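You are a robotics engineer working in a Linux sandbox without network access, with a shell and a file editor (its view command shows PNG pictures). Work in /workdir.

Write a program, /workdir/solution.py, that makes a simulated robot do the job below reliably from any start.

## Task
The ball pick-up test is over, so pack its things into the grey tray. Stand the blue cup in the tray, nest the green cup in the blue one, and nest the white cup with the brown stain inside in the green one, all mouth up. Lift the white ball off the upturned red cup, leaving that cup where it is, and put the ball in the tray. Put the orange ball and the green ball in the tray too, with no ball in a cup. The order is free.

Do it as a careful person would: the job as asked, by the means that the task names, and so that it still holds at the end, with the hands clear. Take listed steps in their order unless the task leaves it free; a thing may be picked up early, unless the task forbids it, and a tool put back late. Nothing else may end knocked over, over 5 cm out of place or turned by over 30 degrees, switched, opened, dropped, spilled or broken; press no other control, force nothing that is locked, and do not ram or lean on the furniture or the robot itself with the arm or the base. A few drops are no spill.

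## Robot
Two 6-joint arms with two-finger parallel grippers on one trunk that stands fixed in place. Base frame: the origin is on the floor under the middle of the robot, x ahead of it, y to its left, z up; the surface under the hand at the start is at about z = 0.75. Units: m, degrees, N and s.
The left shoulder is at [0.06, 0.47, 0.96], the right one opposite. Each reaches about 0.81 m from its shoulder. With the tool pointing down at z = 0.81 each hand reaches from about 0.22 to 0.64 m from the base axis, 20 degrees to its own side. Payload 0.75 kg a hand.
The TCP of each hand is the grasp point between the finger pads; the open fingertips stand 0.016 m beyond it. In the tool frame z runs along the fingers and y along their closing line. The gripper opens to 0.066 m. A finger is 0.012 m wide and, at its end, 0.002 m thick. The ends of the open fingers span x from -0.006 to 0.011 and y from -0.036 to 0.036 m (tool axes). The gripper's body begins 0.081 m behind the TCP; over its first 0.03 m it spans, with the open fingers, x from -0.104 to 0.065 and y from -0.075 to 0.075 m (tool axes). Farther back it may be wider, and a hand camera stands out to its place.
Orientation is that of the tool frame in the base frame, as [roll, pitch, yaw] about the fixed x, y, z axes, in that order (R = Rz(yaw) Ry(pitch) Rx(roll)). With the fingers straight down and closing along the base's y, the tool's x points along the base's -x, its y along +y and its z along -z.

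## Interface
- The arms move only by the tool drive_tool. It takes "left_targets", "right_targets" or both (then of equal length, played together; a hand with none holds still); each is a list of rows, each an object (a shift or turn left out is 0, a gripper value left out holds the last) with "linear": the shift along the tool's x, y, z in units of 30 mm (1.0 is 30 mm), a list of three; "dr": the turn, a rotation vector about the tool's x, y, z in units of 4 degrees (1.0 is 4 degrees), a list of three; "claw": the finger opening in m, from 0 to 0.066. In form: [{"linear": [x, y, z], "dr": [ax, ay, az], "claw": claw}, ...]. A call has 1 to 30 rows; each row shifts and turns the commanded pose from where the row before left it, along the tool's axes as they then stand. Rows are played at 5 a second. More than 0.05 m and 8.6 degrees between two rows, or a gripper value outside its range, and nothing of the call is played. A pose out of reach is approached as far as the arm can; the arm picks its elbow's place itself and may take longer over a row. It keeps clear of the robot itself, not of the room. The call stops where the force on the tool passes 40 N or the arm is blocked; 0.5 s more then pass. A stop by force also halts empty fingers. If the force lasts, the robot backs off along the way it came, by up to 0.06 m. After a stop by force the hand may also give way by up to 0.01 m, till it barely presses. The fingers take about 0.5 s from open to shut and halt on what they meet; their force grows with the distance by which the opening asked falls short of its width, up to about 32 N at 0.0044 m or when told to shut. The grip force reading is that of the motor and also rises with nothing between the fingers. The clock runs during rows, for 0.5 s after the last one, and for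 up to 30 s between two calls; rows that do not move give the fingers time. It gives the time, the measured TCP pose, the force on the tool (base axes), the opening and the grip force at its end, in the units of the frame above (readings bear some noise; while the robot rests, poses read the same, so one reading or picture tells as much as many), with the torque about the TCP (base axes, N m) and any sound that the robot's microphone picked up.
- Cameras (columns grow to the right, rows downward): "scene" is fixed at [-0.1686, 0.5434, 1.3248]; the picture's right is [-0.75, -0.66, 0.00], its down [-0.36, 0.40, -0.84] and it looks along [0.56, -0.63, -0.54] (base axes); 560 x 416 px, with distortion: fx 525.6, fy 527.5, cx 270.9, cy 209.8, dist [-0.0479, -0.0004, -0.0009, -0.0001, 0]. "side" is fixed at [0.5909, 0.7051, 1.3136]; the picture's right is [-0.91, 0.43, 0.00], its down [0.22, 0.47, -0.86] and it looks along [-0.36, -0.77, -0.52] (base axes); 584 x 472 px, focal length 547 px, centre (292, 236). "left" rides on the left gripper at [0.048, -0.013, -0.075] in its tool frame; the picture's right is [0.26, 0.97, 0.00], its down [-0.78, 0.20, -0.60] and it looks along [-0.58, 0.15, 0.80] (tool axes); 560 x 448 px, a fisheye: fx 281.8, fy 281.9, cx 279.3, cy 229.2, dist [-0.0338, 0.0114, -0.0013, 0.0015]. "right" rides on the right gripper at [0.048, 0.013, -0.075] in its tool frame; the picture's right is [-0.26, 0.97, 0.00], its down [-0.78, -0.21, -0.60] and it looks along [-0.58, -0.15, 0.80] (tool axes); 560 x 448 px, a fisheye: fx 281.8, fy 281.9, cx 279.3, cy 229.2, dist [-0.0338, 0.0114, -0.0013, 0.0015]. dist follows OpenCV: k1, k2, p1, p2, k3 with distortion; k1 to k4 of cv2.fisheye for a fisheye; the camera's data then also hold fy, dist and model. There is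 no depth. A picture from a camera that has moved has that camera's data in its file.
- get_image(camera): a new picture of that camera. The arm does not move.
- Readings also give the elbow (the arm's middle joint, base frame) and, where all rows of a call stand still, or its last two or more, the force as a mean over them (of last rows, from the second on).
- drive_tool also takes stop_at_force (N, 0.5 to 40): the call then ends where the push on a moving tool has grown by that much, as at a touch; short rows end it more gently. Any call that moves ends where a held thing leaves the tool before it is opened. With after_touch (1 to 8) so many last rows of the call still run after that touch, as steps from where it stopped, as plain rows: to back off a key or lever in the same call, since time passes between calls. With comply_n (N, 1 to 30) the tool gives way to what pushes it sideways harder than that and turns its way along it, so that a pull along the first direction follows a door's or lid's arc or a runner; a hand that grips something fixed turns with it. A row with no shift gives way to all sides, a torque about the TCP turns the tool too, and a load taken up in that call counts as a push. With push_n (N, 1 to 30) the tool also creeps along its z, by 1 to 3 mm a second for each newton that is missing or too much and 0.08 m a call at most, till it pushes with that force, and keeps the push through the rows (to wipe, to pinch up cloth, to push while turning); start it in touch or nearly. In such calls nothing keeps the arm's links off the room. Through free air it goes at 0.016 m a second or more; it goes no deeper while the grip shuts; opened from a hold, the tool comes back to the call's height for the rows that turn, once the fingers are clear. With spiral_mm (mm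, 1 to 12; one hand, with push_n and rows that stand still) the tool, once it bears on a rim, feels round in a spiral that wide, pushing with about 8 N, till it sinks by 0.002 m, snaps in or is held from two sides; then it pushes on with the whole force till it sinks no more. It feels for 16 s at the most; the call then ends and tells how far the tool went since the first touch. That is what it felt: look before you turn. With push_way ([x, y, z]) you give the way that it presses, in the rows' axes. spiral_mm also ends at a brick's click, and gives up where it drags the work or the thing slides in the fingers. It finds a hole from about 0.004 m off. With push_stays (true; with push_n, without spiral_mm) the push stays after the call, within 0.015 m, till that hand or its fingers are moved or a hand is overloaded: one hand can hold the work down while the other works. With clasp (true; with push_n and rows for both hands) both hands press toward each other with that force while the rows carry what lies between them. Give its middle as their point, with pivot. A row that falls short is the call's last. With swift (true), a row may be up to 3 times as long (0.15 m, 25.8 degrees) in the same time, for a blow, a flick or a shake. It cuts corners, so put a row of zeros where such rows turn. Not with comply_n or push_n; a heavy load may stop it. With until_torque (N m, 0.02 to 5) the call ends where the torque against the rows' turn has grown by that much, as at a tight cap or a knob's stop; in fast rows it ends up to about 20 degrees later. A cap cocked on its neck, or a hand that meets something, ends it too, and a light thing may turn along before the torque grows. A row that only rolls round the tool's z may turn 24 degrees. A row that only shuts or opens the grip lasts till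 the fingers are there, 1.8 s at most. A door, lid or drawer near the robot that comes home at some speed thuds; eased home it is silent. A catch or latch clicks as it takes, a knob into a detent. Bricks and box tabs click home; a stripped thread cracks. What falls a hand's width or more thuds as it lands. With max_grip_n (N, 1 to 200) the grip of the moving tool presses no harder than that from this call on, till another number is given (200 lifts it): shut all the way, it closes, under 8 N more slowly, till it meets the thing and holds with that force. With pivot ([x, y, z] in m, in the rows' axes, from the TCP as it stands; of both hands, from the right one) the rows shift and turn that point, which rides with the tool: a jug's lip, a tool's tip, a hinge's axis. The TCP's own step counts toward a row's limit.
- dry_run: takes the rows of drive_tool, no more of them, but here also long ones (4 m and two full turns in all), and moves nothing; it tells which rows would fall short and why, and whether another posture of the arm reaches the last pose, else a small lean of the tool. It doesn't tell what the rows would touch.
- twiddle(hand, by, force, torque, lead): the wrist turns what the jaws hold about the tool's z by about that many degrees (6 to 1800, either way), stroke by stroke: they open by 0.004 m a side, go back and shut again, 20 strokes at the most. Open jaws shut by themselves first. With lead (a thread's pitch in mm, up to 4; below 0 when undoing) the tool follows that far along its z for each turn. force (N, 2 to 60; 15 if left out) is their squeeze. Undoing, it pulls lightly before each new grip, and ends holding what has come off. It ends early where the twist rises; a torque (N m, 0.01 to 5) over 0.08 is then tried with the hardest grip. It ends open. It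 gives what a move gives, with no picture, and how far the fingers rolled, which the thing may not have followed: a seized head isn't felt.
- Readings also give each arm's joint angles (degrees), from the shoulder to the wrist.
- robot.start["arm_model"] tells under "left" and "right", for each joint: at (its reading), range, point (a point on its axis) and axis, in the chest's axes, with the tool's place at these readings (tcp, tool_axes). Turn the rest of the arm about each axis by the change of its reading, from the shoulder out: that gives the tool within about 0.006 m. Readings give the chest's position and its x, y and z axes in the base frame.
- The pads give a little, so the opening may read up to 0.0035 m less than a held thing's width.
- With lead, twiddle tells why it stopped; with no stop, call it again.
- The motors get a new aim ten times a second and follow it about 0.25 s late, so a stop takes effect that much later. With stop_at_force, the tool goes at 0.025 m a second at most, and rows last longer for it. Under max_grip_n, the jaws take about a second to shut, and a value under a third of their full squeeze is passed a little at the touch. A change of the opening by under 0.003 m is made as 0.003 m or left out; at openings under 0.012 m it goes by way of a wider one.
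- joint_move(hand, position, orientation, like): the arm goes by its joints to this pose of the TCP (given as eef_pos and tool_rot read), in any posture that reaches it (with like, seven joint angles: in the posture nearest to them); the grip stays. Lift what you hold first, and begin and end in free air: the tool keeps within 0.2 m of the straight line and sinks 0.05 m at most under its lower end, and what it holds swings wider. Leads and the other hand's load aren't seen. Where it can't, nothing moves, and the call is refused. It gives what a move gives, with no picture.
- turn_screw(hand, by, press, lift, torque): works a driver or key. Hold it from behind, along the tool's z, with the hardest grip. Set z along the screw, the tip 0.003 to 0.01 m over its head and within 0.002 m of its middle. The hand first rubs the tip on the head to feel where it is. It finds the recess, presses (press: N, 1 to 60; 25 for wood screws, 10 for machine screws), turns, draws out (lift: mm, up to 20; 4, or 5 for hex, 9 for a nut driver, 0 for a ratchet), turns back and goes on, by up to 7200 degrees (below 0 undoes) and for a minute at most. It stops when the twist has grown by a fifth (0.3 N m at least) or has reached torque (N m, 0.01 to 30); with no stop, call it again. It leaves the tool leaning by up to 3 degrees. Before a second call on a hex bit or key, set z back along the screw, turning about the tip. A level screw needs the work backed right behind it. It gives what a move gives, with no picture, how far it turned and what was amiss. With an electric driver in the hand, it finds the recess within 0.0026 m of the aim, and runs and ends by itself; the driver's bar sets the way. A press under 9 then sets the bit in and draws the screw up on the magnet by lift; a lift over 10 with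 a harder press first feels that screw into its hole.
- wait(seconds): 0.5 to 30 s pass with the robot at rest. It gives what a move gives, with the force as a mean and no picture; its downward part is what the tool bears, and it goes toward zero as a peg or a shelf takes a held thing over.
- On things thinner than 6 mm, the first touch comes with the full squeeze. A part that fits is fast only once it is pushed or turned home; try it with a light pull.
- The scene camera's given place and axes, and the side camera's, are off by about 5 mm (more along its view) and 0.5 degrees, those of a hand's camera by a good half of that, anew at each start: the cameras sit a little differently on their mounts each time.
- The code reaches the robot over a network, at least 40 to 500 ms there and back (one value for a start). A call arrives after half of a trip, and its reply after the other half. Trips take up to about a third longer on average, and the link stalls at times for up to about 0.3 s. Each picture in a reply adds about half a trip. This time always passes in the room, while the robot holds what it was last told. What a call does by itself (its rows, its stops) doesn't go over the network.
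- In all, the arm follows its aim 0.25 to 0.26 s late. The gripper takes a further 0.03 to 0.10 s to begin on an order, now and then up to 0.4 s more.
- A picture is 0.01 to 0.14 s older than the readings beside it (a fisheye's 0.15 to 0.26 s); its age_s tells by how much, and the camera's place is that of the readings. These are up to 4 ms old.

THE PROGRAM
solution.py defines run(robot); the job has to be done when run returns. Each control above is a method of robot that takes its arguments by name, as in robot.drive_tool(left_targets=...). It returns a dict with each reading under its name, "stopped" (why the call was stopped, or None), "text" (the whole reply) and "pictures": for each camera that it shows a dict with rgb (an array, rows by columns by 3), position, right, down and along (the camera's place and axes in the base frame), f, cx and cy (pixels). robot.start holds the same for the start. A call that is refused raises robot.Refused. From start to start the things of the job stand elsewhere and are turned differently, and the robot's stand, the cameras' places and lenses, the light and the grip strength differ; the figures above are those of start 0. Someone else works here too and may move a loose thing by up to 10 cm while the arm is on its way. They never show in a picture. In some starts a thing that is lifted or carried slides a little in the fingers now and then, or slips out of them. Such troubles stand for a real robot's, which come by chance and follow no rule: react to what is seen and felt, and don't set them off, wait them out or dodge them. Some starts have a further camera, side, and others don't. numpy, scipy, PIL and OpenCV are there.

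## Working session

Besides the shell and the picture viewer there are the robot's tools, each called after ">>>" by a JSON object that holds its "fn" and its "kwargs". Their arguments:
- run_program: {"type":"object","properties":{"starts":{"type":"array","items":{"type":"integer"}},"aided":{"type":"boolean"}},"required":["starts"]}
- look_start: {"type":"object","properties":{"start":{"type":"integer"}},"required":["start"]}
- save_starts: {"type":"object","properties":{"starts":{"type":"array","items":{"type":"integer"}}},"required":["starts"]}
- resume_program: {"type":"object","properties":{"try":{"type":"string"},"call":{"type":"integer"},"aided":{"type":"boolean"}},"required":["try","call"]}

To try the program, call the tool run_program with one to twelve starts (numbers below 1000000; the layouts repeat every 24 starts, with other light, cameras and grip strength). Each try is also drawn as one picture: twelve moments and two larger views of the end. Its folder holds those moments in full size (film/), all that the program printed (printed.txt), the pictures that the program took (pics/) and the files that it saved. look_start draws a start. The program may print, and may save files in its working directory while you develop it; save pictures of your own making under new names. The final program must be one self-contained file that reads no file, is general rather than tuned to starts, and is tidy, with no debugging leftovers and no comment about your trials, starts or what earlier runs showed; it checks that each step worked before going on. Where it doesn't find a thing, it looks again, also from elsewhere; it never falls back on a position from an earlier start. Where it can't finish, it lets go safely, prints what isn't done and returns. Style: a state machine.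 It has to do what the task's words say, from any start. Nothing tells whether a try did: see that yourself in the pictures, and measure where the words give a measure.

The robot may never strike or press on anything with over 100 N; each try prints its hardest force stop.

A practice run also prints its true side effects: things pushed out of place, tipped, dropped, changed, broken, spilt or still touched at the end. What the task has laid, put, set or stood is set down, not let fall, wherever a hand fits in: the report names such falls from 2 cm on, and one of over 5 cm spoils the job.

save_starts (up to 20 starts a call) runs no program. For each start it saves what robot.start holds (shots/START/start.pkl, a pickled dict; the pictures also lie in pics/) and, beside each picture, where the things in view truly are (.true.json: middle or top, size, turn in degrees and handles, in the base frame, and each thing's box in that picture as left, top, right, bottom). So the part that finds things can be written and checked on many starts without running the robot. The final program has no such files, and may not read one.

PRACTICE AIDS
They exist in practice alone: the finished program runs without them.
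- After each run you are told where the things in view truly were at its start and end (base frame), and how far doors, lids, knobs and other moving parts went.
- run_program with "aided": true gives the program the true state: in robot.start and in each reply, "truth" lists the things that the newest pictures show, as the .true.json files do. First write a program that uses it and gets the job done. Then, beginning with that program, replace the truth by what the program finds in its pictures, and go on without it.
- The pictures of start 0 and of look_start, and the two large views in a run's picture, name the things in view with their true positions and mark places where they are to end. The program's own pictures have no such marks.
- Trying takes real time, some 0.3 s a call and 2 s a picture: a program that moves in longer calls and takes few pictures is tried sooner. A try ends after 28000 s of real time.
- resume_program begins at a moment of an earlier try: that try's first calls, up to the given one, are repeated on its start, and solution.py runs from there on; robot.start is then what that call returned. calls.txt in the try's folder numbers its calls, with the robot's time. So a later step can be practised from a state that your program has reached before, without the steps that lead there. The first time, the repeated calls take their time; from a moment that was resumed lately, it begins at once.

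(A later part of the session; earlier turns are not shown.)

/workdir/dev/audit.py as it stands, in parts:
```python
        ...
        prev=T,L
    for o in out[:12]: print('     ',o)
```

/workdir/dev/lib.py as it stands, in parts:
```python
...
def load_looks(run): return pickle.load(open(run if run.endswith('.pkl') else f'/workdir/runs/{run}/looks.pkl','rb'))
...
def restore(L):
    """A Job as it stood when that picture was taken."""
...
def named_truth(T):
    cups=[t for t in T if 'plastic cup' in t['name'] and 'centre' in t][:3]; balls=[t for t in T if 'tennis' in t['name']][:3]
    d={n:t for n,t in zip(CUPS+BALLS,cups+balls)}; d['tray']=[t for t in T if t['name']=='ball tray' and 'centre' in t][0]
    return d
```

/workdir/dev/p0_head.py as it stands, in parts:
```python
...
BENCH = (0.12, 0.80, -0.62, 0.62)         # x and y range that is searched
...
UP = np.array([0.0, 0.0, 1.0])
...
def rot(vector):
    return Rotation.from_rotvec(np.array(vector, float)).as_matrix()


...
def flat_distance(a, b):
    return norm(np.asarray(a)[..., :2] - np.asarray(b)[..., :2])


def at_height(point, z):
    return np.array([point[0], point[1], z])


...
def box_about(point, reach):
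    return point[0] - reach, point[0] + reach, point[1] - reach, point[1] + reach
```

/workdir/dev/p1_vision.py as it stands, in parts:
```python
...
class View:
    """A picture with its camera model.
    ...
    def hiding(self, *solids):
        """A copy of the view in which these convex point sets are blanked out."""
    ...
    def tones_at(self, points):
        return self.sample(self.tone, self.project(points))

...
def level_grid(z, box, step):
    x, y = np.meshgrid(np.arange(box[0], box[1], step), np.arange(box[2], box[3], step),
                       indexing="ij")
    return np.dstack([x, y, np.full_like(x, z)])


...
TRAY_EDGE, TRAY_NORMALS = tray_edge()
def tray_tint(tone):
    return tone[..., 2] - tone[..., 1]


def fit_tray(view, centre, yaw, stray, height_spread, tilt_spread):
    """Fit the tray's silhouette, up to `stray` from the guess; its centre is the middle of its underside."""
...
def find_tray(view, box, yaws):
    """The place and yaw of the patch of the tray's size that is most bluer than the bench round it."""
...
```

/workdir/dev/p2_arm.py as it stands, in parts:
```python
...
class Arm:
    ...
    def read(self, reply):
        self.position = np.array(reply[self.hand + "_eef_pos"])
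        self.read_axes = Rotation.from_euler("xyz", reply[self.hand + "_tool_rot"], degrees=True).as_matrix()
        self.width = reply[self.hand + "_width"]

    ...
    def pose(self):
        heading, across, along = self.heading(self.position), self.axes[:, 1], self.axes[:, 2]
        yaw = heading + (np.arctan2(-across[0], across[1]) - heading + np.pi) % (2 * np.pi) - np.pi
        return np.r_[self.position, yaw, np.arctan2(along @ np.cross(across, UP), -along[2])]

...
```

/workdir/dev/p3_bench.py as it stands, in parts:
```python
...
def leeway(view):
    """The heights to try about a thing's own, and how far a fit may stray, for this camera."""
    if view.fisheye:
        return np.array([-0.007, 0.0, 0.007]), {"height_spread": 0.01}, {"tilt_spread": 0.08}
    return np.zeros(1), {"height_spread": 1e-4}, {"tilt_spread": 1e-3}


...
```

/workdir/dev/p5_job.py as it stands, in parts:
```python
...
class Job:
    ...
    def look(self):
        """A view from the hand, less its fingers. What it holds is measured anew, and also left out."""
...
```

>>> {"fn": "run_program", "kwargs": {"starts": [1032,1037,1039,1043], "aided": true}}

```text
start 1032: the program ran to its end; ended at 441 s after 198 calls; force stops 0; side effects: none; picture: runs/011_start1032/film.png
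truly, at the start (base frame, m): small plastic cup middle [0.425, 0.239, 0.772], turned 115.0 degrees; ball tray top [0.336, -0.028, 0.754], turned 106.0 degrees; small plastic cup middle [0.281, 0.282, 0.772], turned -99.0 degrees; stained plastic cup middle [0.343, 0.163, 0.772], turned -14.0 degrees; table tennis ball middle [0.587, 0.07, 0.816], turned -90.0 degrees; table tennis ball middle [0.524, -0.099, 0.77], turned -85.0 degrees; table tennis ball middle [0.34, -0.174, 0.77], turned 44.0 degrees; ball tray middle [0.336, -0.028, 0.764], turned 106.0 degrees; barrel power plug middle [0.52, 0.297, 0.761], turned -124.0 degrees; barrel power jack middle [0.546, 0.279, 0.76], turned -124.0 degrees; taped wire joint middle [0.541, 0.246, 0.755], turned -104.0 degrees; red spare wire middle [0.58, 0.284, 0.759]; small plastic cup middle [0.587, 0.07, 0.774], turned -90.0 degrees; orange extension wire middle [0.584, 0.283, 0.76]; brown extension wire middle [0.585, 0.281, 0.76]; motor power cord middle [0.513, 0.492, 0.758]
truly, at the end (base frame, m): small plastic cup middle [0.342, 0.028, 0.776], turned 123.0 degrees; ball tray top [0.336, -0.028, 0.754], turned 106.0 degrees; small plastic cup middle [0.342, 0.028, 0.783], turned -124.0 degrees; stained plastic cup middle [0.342, 0.028, 0.789], turned 19.0 degrees; table tennis ball middle [0.319, -0.024, 0.774], turned -28.0 degrees; table tennis ball middle [0.361, -0.049, 0.774], turned -137.0 degrees; table tennis ball middle [0.333, -0.078, 0.774], turned 37.0 degrees; ball tray middle [0.336, -0.028, 0.764], turned 106.0 degrees; bench scale tare button middle [0.474, -0.515, 0.769], slid to -0.0 (shut 0.0, open 0.002); battery tester slider middle [0.508, -0.691, 0.779], slid to -0.0 (shut 0.0,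 open 0.012); cleaning cloth middle [0.3, -0.668, 0.753], its own corners [[0.192, -0.577, 0.756], [0.207, -0.775, 0.754], [0.406, -0.759, 0.753], [0.391, -0.56, 0.753]], 100% lying open; motor power cord middle [0.513, 0.492, 0.758]; battery tester middle [0.53, -0.66, 0.767], turned -90.0 degrees; bench scale middle [0.56, -0.46, 0.759], turned -90.0 degrees; battery middle [0.655, -0.622, 0.757], turned 84.0 degrees; battery middle [0.655, -0.667, 0.757], turned 89.0 degrees
truly, parts that move: bench scale tare button slides from 0 (shut) to 2 (open) mm: -0 at the start, -0 to -0 on the way, -0 at the end; battery tester slider slides from 0 (shut) to 12 (open) mm: -0 at the start, -0 to -0 on the way, -0 at the end; motor shaft turns from 0 (shut) to 360 (open) degrees: -0 at the start, -0 to -0 on the way, -0 at the end; tool box clasp turns from 0 (shut) to 80 (open) degrees: 0 at the start, 0 to 0 on the way, 0 at the end; tool box handle turns from 0 (shut) to 90 (open) degrees: -0 at the start, -0 to -0 on the way, -0 at the end; tool box lid turns from 0 (shut) to 100 (open) degrees: -0 at the start, -0 to -0 on the way, -0 at the end; bench power switch turns from -10 (shut) to 10 (open) degrees: 10 at the start, 10 to 10 on the way, 10 at the end
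Everything is packed.
t 440.9 real 805 cpu 70 pics 58 {'blue cup': 3, 'green cup': 3, 'white cup': 2, 'white ball': 1, 'orange ball': 2, 'green ball': 1}

start 1037: the program ran to its end; ended at 425 s after 188 calls; force stops 0; side effects: cup blue tipped; cup blue was dropped, not set down; small plastic cup was let fall 6 cm into its place; picture: runs/011_start1037/film.png
truly, at the start (base frame, m): small plastic cup middle [0.361, 0.28, 0.772], turned 69.0 degrees; ball tray top [0.382, 0.042, 0.754], turned -73.0 degrees; small plastic cup middle [0.274, 0.196, 0.772], turned -178.0 degrees; stained plastic cup middle [0.224, 0.015, 0.772], turned 31.0 degrees; table tennis ball middle [0.537, 0.02, 0.816], turned -90.0 degrees; table tennis ball middle [0.432, -0.316, 0.77], turned -59.0 degrees; table tennis ball middle [0.368, -0.342, 0.77], turned 0.0 degrees; ball tray middle [0.382, 0.042, 0.764], turned -73.0 degrees; barrel power plug middle [0.47, 0.247, 0.761], turned -124.0 degrees; small plastic cup middle [0.537, 0.02, 0.774], turned -90.0 degrees; barrel power jack middle [0.496, 0.229, 0.76], turned -124.0 degrees; taped wire joint middle [0.491, 0.196, 0.755], turned -104.0 degrees; red spare wire middle [0.53, 0.234, 0.759]; orange extension wire middle [0.534, 0.233, 0.76]; brown extension wire middle [0.535, 0.231, 0.76]; white return wire middle [0.539, 0.127, 0.754]
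truly, at the end (base frame, m): small plastic cup middle [0.406, 0.065, 0.774], turned 32.0 degrees; ball tray top [0.382, 0.042, 0.754], turned -73.0 degrees; small plastic cup middle [0.274, 0.196, 0.772], turned -178.0 degrees; stained plastic cup middle [0.224, 0.015, 0.772], turned 31.0 degrees; table tennis ball middle [0.369, 0.09, 0.774], turned -10.0 degrees; table tennis ball middle [0.366, 0.032, 0.774], turned -98.0 degrees; table tennis ball middle [0.402, 0.002, 0.774], turned 3.0 degrees; ball tray middle [0.382, 0.042, 0.764], turned -73.0 degrees; bench scale tare button middle [0.424, -0.565, 0.769], slid to -0.0 (shut 0.0, open 0.002); bench power switch middle [0.475, 0.65, 0.781], turned to 10.0 degrees (shut -10.0, open 10.0); motor power adapter middle [0.547, 0.644, 0.799], turned -90.0 degrees; bench scale middle [0.51, -0.51, 0.759], turned -90.0 degrees; motor power cord middle [0.463, 0.442, 0.758]; battery tester slider middle [0.458, -0.741, 0.779], slid to -0.0 (shut 0.0, open 0.012); battery tester middle [0.48, -0.71, 0.767], turned -90.0 degrees; cleaning cloth middle [0.25, -0.718, 0.753], its own corners [[0.142, -0.627, 0.756], [0.157, -0.825, 0.754], [0.356, -0.809, 0.753], [0.341, -0.61, 0.753]], 100% lying open
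truly, parts that move: bench scale tare button slides from 0 (shut) to 2 (open) mm: -0 at the start, -0 to -0 on the way, -0 at the end; battery tester slider slides from 0 (shut) to 12 (open) mm: -0 at the start, -0 to -0 on the way, -0 at the end; bench power switch turns from -10 (shut) to 10 (open) degrees: 10 at the start, 10 to 10 on the way, 10 at the end; tool box clasp turns from 0 (shut) to 80 (open) degrees: 0 at the start, 0 to 0 on the way, 0 at the end; tool box handle turns from 0 (shut) to 90 (open) degrees: -0 at the start, -0 to -0 on the way, -0 at the end; tool box lid turns from 0 (shut) to 100 (open) degrees: -0 at the start, -0 to -0 on the way, -0 at the end; second left parts cabinet drawer slides from 0 (shut) to 125 (open) mm: 0 at the start, 0 to 0 on the way, 0 at the end; top left parts cabinet drawer slides from 0 (shut) to 125 (open) mm: 0 at the start, 0 to 0 on the way, 0 at the end
Not packed: blue cup, green cup, white cup
t 424.6 real 1087 cpu 95 pics 67 {'blue cup': 10, 'white ball': 2, 'orange ball': 1, 'green ball': 1}

start 1039: the program ran to its end; ended at 705 s after 321 calls; force stops 0; side effects: none; picture: runs/011_start1039/film.png
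truly, at the start (base frame, m): small plastic cup middle [0.412, 0.205, 0.772], turned 58.0 degrees; ball tray top [0.366, -0.033, 0.754], turned 97.0 degrees; small plastic cup middle [0.248, 0.251, 0.772], turned 10.0 degrees; stained plastic cup middle [0.24, 0.113, 0.772], turned 176.0 degrees; table tennis ball middle [0.587, 0.07, 0.816], turned -90.0 degrees; table tennis ball middle [0.486, -0.27, 0.77], turned 174.0 degrees; table tennis ball middle [0.387, -0.234, 0.77], turned 39.0 degrees; ball tray middle [0.366, -0.033, 0.764], turned 97.0 degrees; barrel power plug middle [0.52, 0.297, 0.761], turned -124.0 degrees; taped wire joint middle [0.541, 0.246, 0.755], turned -104.0 degrees; barrel power jack middle [0.546, 0.279, 0.76], turned -124.0 degrees; small plastic cup middle [0.587, 0.07, 0.774], turned -90.0 degrees; brown extension wire middle [0.585, 0.281, 0.76]; yellow link wire middle [0.581, 0.156, 0.755]; white return wire middle [0.589, 0.177, 0.754]; stepper motor middle [0.648, 0.205, 0.762], turned -70.0 degrees
truly, at the end (base frame, m): small plastic cup middle [0.355, 0.035, 0.776], turned -109.0 degrees; ball tray top [0.367, -0.024, 0.754], turned 96.0 degrees; small plastic cup middle [0.355, 0.035, 0.783], turned -19.0 degrees; stained plastic cup middle [0.355, 0.035, 0.789], turned 66.0 degrees; table tennis ball middle [0.35, -0.058, 0.774], turned -168.0 degrees; table tennis ball middle [0.388, -0.032, 0.774], turned 124.0 degrees; table tennis ball middle [0.26, 0.099, 0.77], turned 101.0 degrees; ball tray middle [0.367, -0.024, 0.764], turned 96.0 degrees; bench scale tare button middle [0.474, -0.515, 0.769], slid to -0.0 (shut 0.0, open 0.002); battery tester slider middle [0.508, -0.691, 0.779], slid to -0.0 (shut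 0.0, open 0.012); cleaning cloth middle [0.3, -0.668, 0.753], its own corners [[0.192, -0.577, 0.756], [0.207, -0.775, 0.754], [0.406, -0.759, 0.753], [0.391, -0.56, 0.753]], 100% lying open; battery tester middle [0.53, -0.66, 0.767], turned -90.0 degrees; bench scale middle [0.56, -0.46, 0.759], turned -90.0 degrees; barrel power plug middle [0.52, 0.297, 0.761], turned -124.0 degrees; taped wire joint middle [0.541, 0.246, 0.755], turned -104.0 degrees; barrel power jack middle [0.546, 0.279, 0.76], turned -124.0 degrees
truly, parts that move: bench power switch turns from -10 (shut) to 10 (open) degrees: 10 at the start, 10 to 10 on the way, 10 at the end; bench scale tare button slides from 0 (shut) to 2 (open) mm: -0 at the start, -0 to -0 on the way, -0 at the end; battery tester slider slides from 0 (shut) to 12 (open) mm: -0 at the start, -0 to -0 on the way, -0 at the end; motor shaft turns from 0 (shut) to 360 (open) degrees: -0 at the start, -0 to -0 on the way, -0 at the end; tool box clasp turns from 0 (shut) to 80 (open) degrees: 0 at the start, 0 to 0 on the way, 0 at the end; tool box handle turns from 0 (shut) to 90 (open) degrees: -0 at the start, -0 to -0 on the way, -0 at the end; tool box lid turns from 0 (shut) to 100 (open) degrees: -0 at the start, -0 to -0 on the way, -0 at the end
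^^^^^^^^^^
  File "solution.py", line 1304, in scan
    view, box = self.look(), box_about(centre, reach)
                ~~~~~~~~~^^
  File "solution.py", line 1289, in look
    whole = arm.look()
  File "solution.py", line 792, in look
    return self.view_of(self.robot.get_image(camera=self.hand)["pictures"][self.hand])
                        ~~~~~~~~~~~~~~~~~~~~^^^^^^^^^^^^^^^^^^
  File "solution.py", line 1580, in g
    if CTX["pics"] > MAX_PICS: raise RuntimeError("too many pictures")
                               ^^^^^^^^^^^^^^^^^^^^^^^^^^^^^^^^^^^^^^^
RuntimeError: too many pictures

t 701.5 real 1347 cpu 128 pics 101 {'blue cup': 5, 'green cup': 4, 'white cup': 1, 'white ball': 2, 'orange ball': 3, 'green ball': 5}

start 1043: the program ran to its end; ended at 546 s after 242 calls; force stops 0; side effects: none; picture: runs/011_start1043/film.png
truly, at the start (base frame, m): small plastic cup middle [0.37, 0.234, 0.772], turned 142.0 degrees; ball tray top [0.366, 0.001, 0.754], turned -32.0 degrees; small plastic cup middle [0.417, 0.388, 0.772], turned -15.0 degrees; stained plastic cup middle [0.267, 0.256, 0.772], turned -137.0 degrees; table tennis ball middle [0.587, 0.07, 0.816], turned -90.0 degrees; table tennis ball middle [0.507, -0.159, 0.77], turned 135.0 degrees; table tennis ball middle [0.36, -0.332, 0.77], turned 21.0 degrees; ball tray middle [0.366, 0.001, 0.764], turned -32.0 degrees; small plastic cup middle [0.587, 0.07, 0.774], turned -90.0 degrees; barrel power plug middle [0.52, 0.297, 0.761], turned -124.0 degrees; barrel power jack middle [0.546, 0.279, 0.76], turned -124.0 degrees; taped wire joint middle [0.541, 0.246, 0.755], turned -104.0 degrees; yellow link wire middle [0.581, 0.156, 0.755]; white return wire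 middle [0.589, 0.177, 0.754]; red spare wire middle [0.58, 0.284, 0.759]; orange extension wire middle [0.584, 0.283, 0.76]
truly, at the end (base frame, m): small plastic cup middle [0.312, 0.008, 0.776], turned 129.0 degrees; ball tray top [0.366, 0.001, 0.754], turned -32.0 degrees; small plastic cup middle [0.312, 0.008, 0.783], turned -28.0 degrees; stained plastic cup middle [0.312, 0.008, 0.79], turned -150.0 degrees; table tennis ball middle [0.382, 0.009, 0.774], turned 158.0 degrees; table tennis ball middle [0.412, -0.025, 0.774], turned 77.0 degrees; table tennis ball middle [0.343, 0.046, 0.774], turned -7.0 degrees; ball tray middle [0.366, 0.001, 0.764], turned -32.0 degrees; bench scale tare button middle [0.474, -0.515, 0.769], slid to -0.0 (shut 0.0, open 0.002); motor power cord middle [0.513, 0.492, 0.758]; bench power switch middle [0.525, 0.7, 0.781], turned to 10.0 degrees (shut -10.0, open 10.0); battery tester slider middle [0.508, -0.691, 0.779], slid to -0.0 (shut 0.0, open 0.012); cleaning cloth middle [0.3, -0.668, 0.753], its own corners [[0.192, -0.577, 0.756], [0.207, -0.775, 0.754], [0.406, -0.759, 0.753], [0.391, -0.56, 0.753]], 100% lying open; battery tester middle [0.53, -0.66, 0.767], turned -90.0 degrees; motor power adapter middle [0.597, 0.694, 0.799], turned -90.0 degrees; bench scale middle [0.56, -0.46, 0.759], turned -90.0 degrees
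truly, parts that move: bench scale tare button slides from 0 (shut) to 2 (open) mm: -0 at the start, -0 to -0 on the way, -0 at the end; battery tester slider slides from 0 (shut) to 12 (open) mm: -0 at the start, -0 to -0 on the way, -0 at the end; bench power switch turns from -10 (shut) to 10 (open) degrees: 10 at the start, 10 to 10 on the way, 10 at the end; motor shaft turns from 0 (shut) to 360 (open) degrees: -0 at the start, -0 to -0 on the way, -0 at the end; tool box clasp turns from 0 (shut) to 80 (open) degrees: 0 at the start, 0 to 0 on the way, 0 at the end; tool box handle turns from 0 (shut) to 90 (open) degrees: -0 at the start, -0 to -0 on the way, -0 at the end; tool box lid turns from 0 (shut) to 100 (open) degrees: -0 at the start, -0 to -0 on the way, -0 at the end; second left parts cabinet drawer slides from 0 (shut) to 125 (open) mm: 0 at the start, 0 to 0 on the way, 0 at the end
Everything is packed.
t 546.3 real 1045 cpu 120 pics 75 {'blue cup': 3, 'green cup': 3, 'white cup': 1, 'white ball': 3, 'orange ball': 1, 'green ball': 2}
```

```bash
cd /workdir && export OMP_NUM_THREADS=1 && sed -i 's/out\[:12\]/out[:20]/' dev/audit.py && python3 dev/audit.py '011*' | cut -c1-420
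```

```text
011_start1032 Fmax 31  Bc/l:agc<RECOVER c16><SEARCH c19> Bc/l:agcsk Gc/l:agc<RECOVER c56><SEARCH c59> Gc/l:agcsk Wc/l:agcs<RECOVER c97><SEARCH c100> Wb/l:agcsk Ob/r:agc<RECOVER c140> Ob/r:agcsk Gb/r:agcskif
      34.7 c14  FAULT slip at row 6 of 23
      119.5 c54  FAULT slip at row 13 of 25
      205.4 c95  FAULT slip at row 1 of 4
      308.4 c138 FAULT slip at row 6 of 19
      #4 recover(blue cup) blue cup moved [ -3 -31   0]
      #16 recover(green cup) green cup moved [  -7 -124    0]
      #42 recover(orange ball) orange ball moved [-54  28   0]
011_start1037 Fmax 26  Bc/l:agc<RECOVER c13><SEARCH c16><SEARCH c40><SEARCH c64> Wb/l:agc<RECOVER c100> Wb/l:agcsk Ob/r:agcsk Gb/r:agcskif
      27.3 c11  FAULT slip at row 16 of 19
      235.1 c98  FAULT slip at row 7 of 16
      #3 recover(blue cup) blue cup moved [  26 -210    2]
      #3 recover blue cup tilt 79
      #43 recover(white ball) white ball moved [ 12  37 -44]
      #49 check(white ball) blue cup moved [19 -5  0]
011_start1039 Fmax 29 <SEARCH c0> Bc/l:a<SEARCH c8> Bc/l:agccccccsk Bc/l:agcscsk Gc/l:ag<RECOVER c83><SEARCH c86> Gc/l:agcsk Gc/r:agcsk Wc/l:agcsccsk Wb/l:agccccccsk Wb/r:agcsk Ob/r:a<SEARCH c242> Ob/r:agcsk Gb/r:ag<RECOVER c278> Gb/r:agcscsk
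      20.6 c5   FAULT shift ('blue cup', 'approach', 'shift', (0.06, 0.07))
      55.5 c21  FAULT tray ('blue cup', 'carry', 'tray', (-0.03, 0.09, 0.4))
      175.3 c80  FAULT shift ('green cup', 'grip', 'shift', (0.05, -0.05))
      210.8 c98  FAULT tray ('green cup', 'carry', 'tray', (0.05, -0.07, -0.3))
      314.6 c149 FAULT tray ('white cup', 'set_down', 'tray', (0.04, 0.04, 0))
      352.8 c170 FAULT shift ('white ball', 'approach', 'shift', (-0.06, 0.07))
      375.9 c181 FAULT tray ('white ball', 'carry', 'tray', (0, 0.1, 0))
      506.7 c238 FAULT shift ('orange ball', 'approach', 'shift', (-0.1, 0))
      590.4 c275 FAULT shift ('green ball', 'grip', 'shift', (0, 0.1))
      635.5 c294 FAULT tray ('green ball', 'set_down', 'tray', (0.07, -0.07, 0))
      #96 set_down(green ball) blue cup moved [-2 20  0]
      #96 set_down(green ball) green cup moved [-2 20  0]
      #96 set_down(green ball) white cup moved [-2 20  0]
      #96 set_down(green ball) tray moved [1 9 0]
011_start1043 Fmax 35  Bc/l:agc<RECOVER c12><SEARCH c15> Bc/l:agcsk Gc/l:agc<RECOVER c52><SEARCH c55> Gc/l:agcsk Wc/l:agcsk Wb/l:agc<RECOVER c112><SEARCH c116> Wb/r:agccsk Ob/r:agcsk Gb/r:agc<RECOVER c207> Gb/r:agcskif
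      28.8 c10  FAULT slip at row 14 of 23
      110.9 c50  FAULT slip at row 23 of 30
      228.7 c110 FAULT slip at row 2 of 25
      454.2 c205 FAULT slip at row 5 of 30
      #3 recover(blue cup) blue cup moved [ -33 -123    0]
      #15 recover(green cup) green cup moved [ -65 -246    0]
      #33 recover(white ball) white ball moved [  67 -400  -46]
      #64 recover(green ball) green ball moved [5 9 0]
```

```bash
cd /workdir && export OMP_NUM_THREADS=1 && L=runs/011_start1039/log.txt; head -14 $L | cut -c1-120; echo ...; awk '/FAULT tray .*blue cup/{f=1} f{print} /SET_DOWN/{if(f)exit}' $L | grep -v near | cut -c1-120 | head -36; echo ...; awk '/FAULT tray .*green ball/{f=1} f{print}' $L | cut -c1-140 | head -40
```

```text
   0.0 c0   faults [('no side', None), ('blue cup', 'approach', 'shift', (0.06, 0.07)), ('blue cup', 'carry', 'tray', (-
   0.0 c0   shifts [('[3.9 -1.2 -1.6]', np.float64(1.0)), ('[3.6 -0.9 0.9]', np.float64(0.92))]
   0.0 c0   BEGIN None left   
   0.0 c0       seen blue cup [413.3 206.6 793.7] s1.00/1.00 tilt0.0
   0.0 c0       seen white cup [244.3 115.0 793.7] s1.00/1.00 tilt0.0 unnamed
   0.0 c0       seen green cup [250.7 251.2 793.7] s0.99/0.99 tilt0.0
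   0.0 c0       seen green ball [393.6 -223.1 772.0] s1.00/1.00
   0.0 c0       seen orange ball [491.0 -257.6 772.0] s1.00/1.00
   0.0 c0       seen white ball [588.2 74.7 816.0] s1.00/1.00
   0.0 c0   CHOOSE None left   []
   0.0 c0   SEARCH blue cup left   
   8.2 c1     move left (0.390 0.570 1.030 y17 l0) err [-0.3 -2.0 -5.0] ways ++-- w66.0 F14
  12.3 c2     move right (0.390 -0.570 1.030 y-17 l0) err [-0.8 -0.3 -4.0] ways -+-+ w66.0 F14
  12.3 c3     picture #0 scene
...
  55.5 c21  FAULT tray ('blue cup', 'carry', 'tray', (-0.03, 0.09, 0.4))
  55.5 c21  CARRY blue cup left  (0.414 0.206 0.797 y8 l5) 
  60.0 c22    move left (0.331 0.102 0.860 y-24 l5) err [2.9 0.8 0.7] ways -+-+ w46.5 F16
  60.0 c23    picture #7 left
  60.0 c23      seen white ball [585.7 54.1 817.2] s1.00/1.00 off[-1.3 -15.9 1.2]
  64.3 c24    move left (0.306 0.114 0.941 y-24 l5) err [-1.0 0.2 -0.3] ways ---+ w46.5 F7
  64.3 c25    picture #8 left
  64.3 c25      seen white cup [242.2 115.4 791.5] s1.00/0.64 tilt0.7 off[2.2 2.4 -1.7]
  64.3 c25      seen green cup [258.2 253.7 791.2] s1.00/1.00 tilt1.3 off[10.2 2.7 -2.0]
  64.3 c25      seen white ball [585.0 52.5 818.9] s1.00/1.00 off[-2.0 -17.5 2.9]
  64.3 c25  CARRY blue cup left  (0.328 0.102 0.803 y-24 l5) 
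  69.6 c26    move left (0.328 0.102 0.861 y-24 l5) err [-0.9 -0.7 0.6] ways ++-+ w46.5 F16
  69.6 c27    picture #9 left
  69.6 c27      seen white ball [584.1 54.1 818.6] s0.98/0.98 off[-2.9 -15.9 2.6]
  73.8 c28    move left (0.299 0.113 0.941 y-23 l5) err [1.8 0.1 -0.2] ways ---+ w46.5 F8
  73.8 c29    picture #10 left
  73.8 c29      seen white cup [242.1 115.0 791.8] s1.00/0.71 tilt0.5 off[2.1 2.0 -1.4]
  73.8 c29      seen green cup [258.2 253.3 791.0] s1.00/1.00 tilt1.2 off[10.2 2.3 -2.2]
  73.8 c29      seen white ball [584.0 52.1 819.6] s1.00/1.00 off[-3.0 -17.9 3.6]
  73.8 c29  CARRY blue cup left  (0.328 0.102 0.802 y-24 l5) 
  79.0 c30    move left (0.328 0.102 0.860 y-24 l5) err [-0.9 0.2 0.3] ways ++-+ w46.5 F15
  79.0 c31    picture #11 left
  79.0 c31      seen white ball [586.4 54.0 818.0] s1.00/1.00 off[-0.6 -16.0 2.0]
  83.0 c32    move left (0.300 0.114 0.940 y-24 l5) err [-0.2 0.3 -1.8] ways ---+ w46.5 F9
  83.0 c33    picture #12 left
  83.0 c33      seen white cup [242.1 115.2 791.5] s1.00/0.74 tilt0.1 off[2.1 2.2 -1.7]
  83.0 c33      seen green cup [258.1 253.6 790.9] s1.00/1.00 tilt1.3 off[10.1 2.6 -2.3]
  83.0 c33      seen white ball [583.8 52.4 819.2] s1.00/1.00 off[-3.2 -17.6 3.2]
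  83.0 c33  CARRY blue cup left  (0.326 0.103 0.807 y-24 l5) 
  87.9 c34    move left (0.326 0.103 0.865 y-24 l5) err [0.4 0.5 2.5] ways ++-+ w46.5 F15
  87.9 c35    picture #13 left
  87.9 c35      seen white ball [582.2 54.7 819.4] s1.00/1.00 off[-4.8 -15.3 3.4]
  92.0 c36    move left (0.299 0.115 0.947 y-24 l5) err [-1.2 0.1 -1.2] ways ---+ w46.5 F9
  92.0 c37    picture #14 left
  92.0 c37      seen white cup [242.1 115.1 791.0] s1.00/0.78 tilt0.3 off[2.1 2.1 -2.2]
  92.0 c37      seen green cup [258.0 253.4 790.9] s1.00/1.00 tilt1.2 off[10.0 2.4 -2.3]
...
 635.5 c294 FAULT tray ('green ball', 'set_down', 'tray', (0.07, -0.07, 0))
 635.5 c294 SET_DOWN green ball right  (0.387 -0.086 0.777 y125 l30) 
 637.0 c295   move right (0.387 -0.086 0.813 y125 l30) err [-1.3 -1.3 0.5] ways -++- w34.3 F6
 637.0 c296   picture #93 right
 637.0 c296     near green ball [383.1 -88.6 811.4] s0.85/0.47 off[4.1 0.4 8.4] moved[-0.3 -0.5 0.8] tool[0.7 2.3 2.2]
 637.0 c296 CARRY green ball right  (0.387 -0.086 0.777 y125 l30) 
 649.3 c298   move right (0.453 -0.159 0.854 y-52 l0) err [0.8 2.6 -0.8] ways -+-+ w32.8 F19
 649.3 c299   picture #94 right
 649.3 c299     near green ball [454.3 -157.0 855.4] s1.00/0.50 off[-1.7 -2.0 0.4] moved[-1.3 -2.9 4.2] tool[-0.8 -0.5 -2.0]
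 649.3 c299     seen nothing
 653.8 c300   move right (0.435 -0.133 0.933 y-51 l0) err [-0.3 0.3 0.0] ways +--+ w32.8 F8
 653.8 c301   picture #95 right
 653.8 c301     near green ball [435.2 -133.0 935.3] s1.00/0.50 off[-2.8 -1.0 0.3] moved[-0.1 0.3 -0.1] tool[-0.5 -0.4 -1.9]
 653.8 c301     seen tray [612.4 44.4 750.7] s0.85/0.36 tilt2.5 off[246.4 77.4 0.7]
 667.6 c303   move right (0.260 0.100 0.830 y101 l15) err [1.3 -2.8 -1.7] ways ++-+ w31.9 F17
 667.6 c303 SET_DOWN green ball right relay (0.260 0.100 0.768 y101 l15) 
 669.4 c304   move right (0.260 0.100 0.804 y101 l15) err [-1.1 -1.0 -0.3] ways ++-- w31.9 F23
 669.4 c305   picture #96 right
 669.4 c305     near green ball [257.6 96.7 810.1] s0.96/0.43 off[-1.4 0.7 4.1] moved[-1.2 -2.3 4.5] tool[0.4 1.3 -6.8]
 671.5 c306   move right (0.261 0.102 0.800 y101 l15) err [1.1 0.7 0.0] ways -+-- w31.9 F22
 671.5 c307   picture #97 right
 671.5 c307     near green ball [261.4 100.0 805.7] s0.93/0.42 off[-0.6 -0.0 4.7] moved[0.3 -0.7 -0.3] tool[1.2 1.1 -6.7]
 674.1 c308   move right (0.261 0.103 0.782 y101 l15) err [-0.2 -0.7 -0.3] ways +++- w31.9 F6
 675.5 c309 CHECK green ball right relay (0.261 0.103 0.764 y101 l15) 
 677.7 c310   move right (0.261 0.103 0.824 y101 l15) err [-0.3 3.8 3.9] ways +--+ w49.9 F12
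 680.2 c312   move right (0.261 0.103 0.849 y101 l15) err [-0.8 -0.4 -2.9] ways +--+ w65.9 F9
 682.0 c313   move right (0.269 0.051 0.865 y101 l15) err [2.8 -1.7 -0.5] ways --+- w65.9 F23
 682.0 c314   picture #98 right
 682.0 c314     seen white cup [352.1 34.6 814.3] s1.00/1.00 tilt1.0 n3 off[-2.9 -0.4 4.1]
 682.0 c314     seen green ball [257.1 101.2 775.1] s1.00/1.00 off[-2.9 2.2 5.1]
 682.0 c314 CHOOSE green ball right relay (0.261 0.103 0.764 y101 l15) ['blue cup', 'green cup', 'white cup']
 685.7 c315   move right (0.272 0.049 0.900 y100 l15) err [0.9 -0.6 1.6] ways ---+ w65.9 F8
 692.3 c316   move right (0.390 -0.570 1.030 y-17 l0) err [-3.4 0.3 -1.5] ways -+-+ w65.9 F14
 697.0 c317   move left (0.238 0.136 0.925 y-62 l0) err [-1.1 0.7 6.2] ways -+-- w65.9 F13
 697.0 c318   picture #99 left
 697.0 c318     seen white cup [351.5 26.1 810.3] s1.00/1.00 tilt0.9 n3 off[-3.5 -8.9 0.1]
 697.0 c318     seen green ball [261.1 95.6 767.1] s1.00/1.00 off[1.1 -3.4 -2.9]
 697.0 c318     seen orange ball [383.5 -44.9 770.7] s1.00/0.70 off[-4.5 -12.9 -3.3]
 697.0 c318     seen white ball [343.3 -69.4 770.6] s1.00/1.00 off[-6.7 -11.4 -3.4]
 697.0 c318 CHOOSE green ball left relay (0.261 0.103 0.764 y101 l15) ['blue cup', 'green cup', 'white cup']
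```

```bash
cd /workdir && export OMP_NUM_THREADS=1 && cat > dev/t_tray.py <<'EOF'
"""Wide tray search in logged hand pictures, with the tray's own area also blanked out, to meet false matches."""
exec(open('/workdir/dev/lib.py').read())
import multiprocessing as mp, os
def one(run):
    out=[]
    for i,L in enumerate(load_looks(run)):
        if not L['truth'] or L['state'] in('grip','set_down') : continue
        j,pic=restore(L); T=named_truth(L['truth']); p=np.array(T['tray']['centre'])
        fixed=L['camera'] not in ('left','right')
        v=View(pic) if fixed else j.look()
        box=BENCH if fixed else box_about(j.arm.position+.04*np.r_[np.cos(j.arm.pose[3]),np.sin(j.arm.pose[3]),0],.22)
        shape=(TRAY_EDGE*1.15)@rot(np.radians(T['tray']['yaw'])*UP).T+at_height(p,.75)
        for view in (v,v.hiding(np.vstack([shape,shape+.03*UP]))):
            c,yaw=find_tray(view,box,np.radians(np.arange(0,180,6)))
            _,h,t=leeway(view)
            f=fit_tray(view,c,yaw,.012,h['height_spread']/3,min(t['tilt_spread'],.072))
            floor=f.centre+.015*UP+level_grid(0,(-.07,.071,-.04,.041),.01).reshape(-1,3)@rot(f.yaw*UP).T
            tn=view.tones_at(floor); tn=tn[np.isfinite(tn[:,0])]
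            grey=(tn[:,0]>-.9)&(tray_tint(tn)>.05)&(tray_tint(tn)<.25)
            dy=abs((np.degrees(f.yaw)-T['tray']['yaw']+90)%180-90)
            out.append((run,i,fixed,flat_distance(f.centre,p)*1000,dy,f.support,f.cover,grey.mean() if len(tn) else 0,np.median(tn[:,0]) if len(tn) else -9))
    return out
if __name__=='__main__':
    runs=[os.path.basename(d) for a in sys.argv[1:] for d in sorted(glob.glob('/workdir/runs/'+a)) if os.path.exists(d+'/looks.pkl')]
    with mp.Pool(2) as p: R=sum(p.map(one,runs,1),[])
    pickle.dump(R,open('/tmp/T.pkl','wb'))
EOF
time python3 dev/t_tray.py '00[89]*' '011*'; python3 - <<'EOF'
import pickle,numpy as np
np.set_printoptions(precision=2,suppress=True,linewidth=200)
R=pickle.load(open('/tmp/T.pkl','rb'))
for fixed in (False,True):
    S=[r for r in R if r[2]==fixed and r[5]>(.55 if fixed else .75) and r[6]>.25]
    ok=np.array([r[5:] for r in S if r[3]<40 and r[4]<10]); bad=[r for r in S if not(r[3]<40 and r[4]<10)]
    print('fixed',fixed,'true',len(ok),'p2/10/50 of support cover grey light\n',np.percentile(ok,[2,10,50],axis=0)); print('false',len(bad))
    for r in sorted(bad,key=lambda r:-r[5])[:14]: print('  ',r[0],r[1],np.array(r[3:]))
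EOF
```

```text
fixed False true 243 p2/10/50 of support cover grey light
 [[ 0.77  0.35  0.22 -0.57]
 [ 0.81  0.41  0.35 -0.46]
 [ 0.92  0.61  0.66 -0.26]]
false 52
   008_start18 34 [196.87  76.01   1.     0.3    1.    -0.57]
   008_start4 27 [274.86  15.66   1.     0.28   0.94  -0.47]
   009_start1018 12 [480.85  82.55   1.     0.31   1.    -0.56]
   009_start1018 12 [480.85  82.55   1.     0.31   1.    -0.56]
   011_start1039 82 [218.99   5.87   0.98   0.51   0.51  -0.25]
   009_start1018 21 [318.96  79.55   0.97   0.44   1.    -0.59]
   008_start9 3 [244.44  53.62   0.96   0.62   0.7   -0.55]
   009_start1015 35 [252.26  81.43   0.96   0.55   0.94  -0.51]
   011_start1032 46 [282.29  71.13   0.96   0.55   0.66  -0.52]
   011_start1043 39 [429.17  35.19   0.96   0.54   0.98  -0.54]
   009_start1015 33 [296.    80.84   0.95   0.26   1.    -0.51]
   011_start1043 43 [481.94  53.78   0.94   0.41   0.    -1.2 ]
   011_start1043 43 [481.94  53.78   0.94   0.41   0.    -1.2 ]
   008_start9 26 [373.54  55.87   0.94   0.39   0.64  -0.81]
fixed True true 16 p2/10/50 of support cover grey light
 [[ 0.56  0.56  0.59 -0.32]
 [ 0.59  0.59  0.71 -0.31]
 [ 0.71  0.71  0.81 -0.18]]
false 6
   011_start1043 5 [416.63  29.71   0.64   0.64   0.87  -0.61]
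   011_start1043 35 [416.9   29.05   0.64   0.64   0.87  -0.62]
   011_start1043 4 [436.83  31.17   0.61   0.61   0.83  -0.55]
   011_start1043 34 [437.43  32.08   0.61   0.61   0.83  -0.55]
   011_start1043 17 [416.03  30.88   0.6    0.6    0.88  -0.61]
   011_start1043 16 [436.95  32.14   0.59   0.59   0.83  -0.55]
real	0m56.134s
user	1m46.119s
sys	0m3.021s
```

```bash
cd /workdir && export OMP_NUM_THREADS=1 && cat > dev/t_tray2.py <<'EOF'
exec(open('/workdir/dev/lib.py').read())
import multiprocessing as mp, os
def one(s):
    out=[]; st=pickle.load(open(f'/workdir/shots/{s}/start.pkl','rb'))
    t=[t for f in glob.glob(f'/workdir/shots/{s}/pics/*.true.json') for t in json.load(open(f))['things'] if t['name']=='ball tray' and 'centre' in t][0]; p=np.array(t['centre'])
    for cam in ('side','scene'):
        v=View(st['pictures'][cam])
        shape=(TRAY_EDGE*1.15)@rot(np.radians(t['yaw'])*UP).T+at_height(p,.75)
        for k,view in enumerate((v,v.hiding(np.vstack([shape,shape+.03*UP])))):
            c,yaw=find_tray(view,BENCH,np.radians(np.arange(0,180,6)))
            f=fit_tray(view,c,yaw,.012,1e-4/3,1e-3)
            floor=f.centre+.015*UP+level_grid(0,(-.07,.071,-.04,.041),.01).reshape(-1,3)@rot(f.yaw*UP).T
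            tn=view.tones_at(floor); tn=tn[np.isfinite(tn[:,0])]
            dy=abs((np.degrees(f.yaw)-t['yaw']+90)%180-90)
            out.append((s,cam,k,flat_distance(f.centre,p)*1000,dy,f.support,f.cover,*(np.percentile(tn[:,0],[50,75]) if len(tn) else (-9,-9)),f.centre[0],f.centre[1]))
    return out
if __name__=='__main__':
    with mp.Pool(2) as p: R=sum(p.map(one,range(40),1),[])
    for cam in ('side','scene'):
        S=[r for r in R if r[1]==cam and r[5]>.5]
        ok=np.array([r[5:9] for r in S if r[3]<40 and r[4]<10]); bad=[r for r in S if not(r[3]<40 and r[4]<10)]
        print(cam,'true',len(ok),'p0/10/50 of support cover light50 light75\n',np.percentile(ok,[0,10,50],axis=0)); print('false',len(bad))
        for r in sorted(bad,key=lambda r:-r[8])[:8]: print('  ',r[0],r[2],np.array(r[3:]))
EOF
time python3 dev/t_tray2.py; python3 - <<'EOF'
import pickle,numpy as np
np.set_printoptions(precision=2,suppress=True,linewidth=200)
R=pickle.load(open('/tmp/T.pkl','rb'))
S=[r for r in R if not r[2] and r[5]>.75 and r[6]>.25]
for cov in (.25,.4,.5,.6):
  for li in (-9,-.5,-.45,-.4):
    A=[r for r in S if r[6]>cov and r[8]>li]; bad=[r for r in A if not(r[3]<40 and r[4]<10)]
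    print(cov,li,'true',len(A)-len(bad),'false',len(bad),[(r[0][4:],r[1],int(r[3]),int(r[4])) for r in bad][:6] if len(bad)<7 else '')
EOF
```

```text
side true 35 p0/10/50 of support cover light50 light75
 [[ 0.57  0.57 -0.19 -0.13]
 [ 0.63  0.63 -0.17 -0.11]
 [ 0.81  0.81 -0.12 -0.07]]
false 11
   20 1 [458.22  61.83   0.73   0.38  -0.52  -0.48   0.59   0.33]
   5 1 [283.4   17.26   0.51   0.51  -0.52  -0.48   0.54   0.28]
   36 1 [356.61  16.16   0.58   0.5   -0.53  -0.49   0.61   0.16]
   16 1 [388.49  86.71   0.59   0.5   -0.53  -0.5    0.57   0.36]
   4 1 [572.93  17.11   0.71   0.71  -0.56  -0.51   0.78   0.26]
   2 1 [356.21  89.65   0.55   0.55  -0.56  -0.52   0.61   0.37]
   34 1 [485.86  83.14   0.61   0.61  -0.57  -0.53   0.57   0.3 ]
   38 1 [412.08  73.14   0.55   0.55  -0.6   -0.56   0.62   0.33]
scene true 36 p0/10/50 of support cover light50 light75
 [[ 0.54  0.54 -0.25 -0.17]
 [ 0.59  0.59 -0.17 -0.12]
 [ 0.74  0.74 -0.13 -0.07]]
false 13
   28 1 [414.19  72.91   0.76   0.46  -0.5   -0.47   0.59   0.23]
   10 1 [602.03  81.12   0.62   0.62  -0.51  -0.47   0.73   0.3 ]
   12 1 [449.19  15.17   0.54   0.54  -0.52  -0.47   0.78   0.13]
   17 1 [371.29  56.15   0.51   0.51  -0.51  -0.49   0.69   0.39]
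   29 1 [315.55  72.36   0.73   0.55  -0.52  -0.49   0.56   0.3 ]
   30 1 [357.3   83.99   0.54   0.54  -0.53  -0.5    0.54   0.27]
   14 1 [510.35  74.01   0.55   0.55  -0.55  -0.5    0.77   0.33]
   11 1 [430.51  31.49   0.55   0.55  -0.56  -0.52   0.62   0.35]
0.25 -9 true 243 false 52 
0.25 -0.5 true 228 false 15 
0.25 -0.45 true 213 false 10 
0.25 -0.4 true 192 false 7 
0.4 -9 true 222 false 26 
0.4 -0.5 true 208 false 7 
0.4 -0.45 true 193 false 3 [('start1037', 37, 259, 70), ('start1037', 37, 259, 70), ('start1039', 82, 218, 5)]
0.4 -0.4 true 175 false 1 [('start1039', 82, 218, 5)]
0.5 -9 true 173 false 7 
0.5 -0.5 true 162 false 1 [('start1039', 82, 218, 5)]
0.5 -0.45 true 150 false 1 [('start1039', 82, 218, 5)]
0.5 -0.4 true 136 false 1 [('start1039', 82, 218, 5)]
0.6 -9 true 128 false 1 [('start9', 3, 244, 53)]
0.6 -0.5 true 120 false 0 []
0.6 -0.45 true 111 false 0 []
0.6 -0.4 true 98 false 0 []
real	0m11.734s
user	0m20.837s
sys	0m1.638s
```

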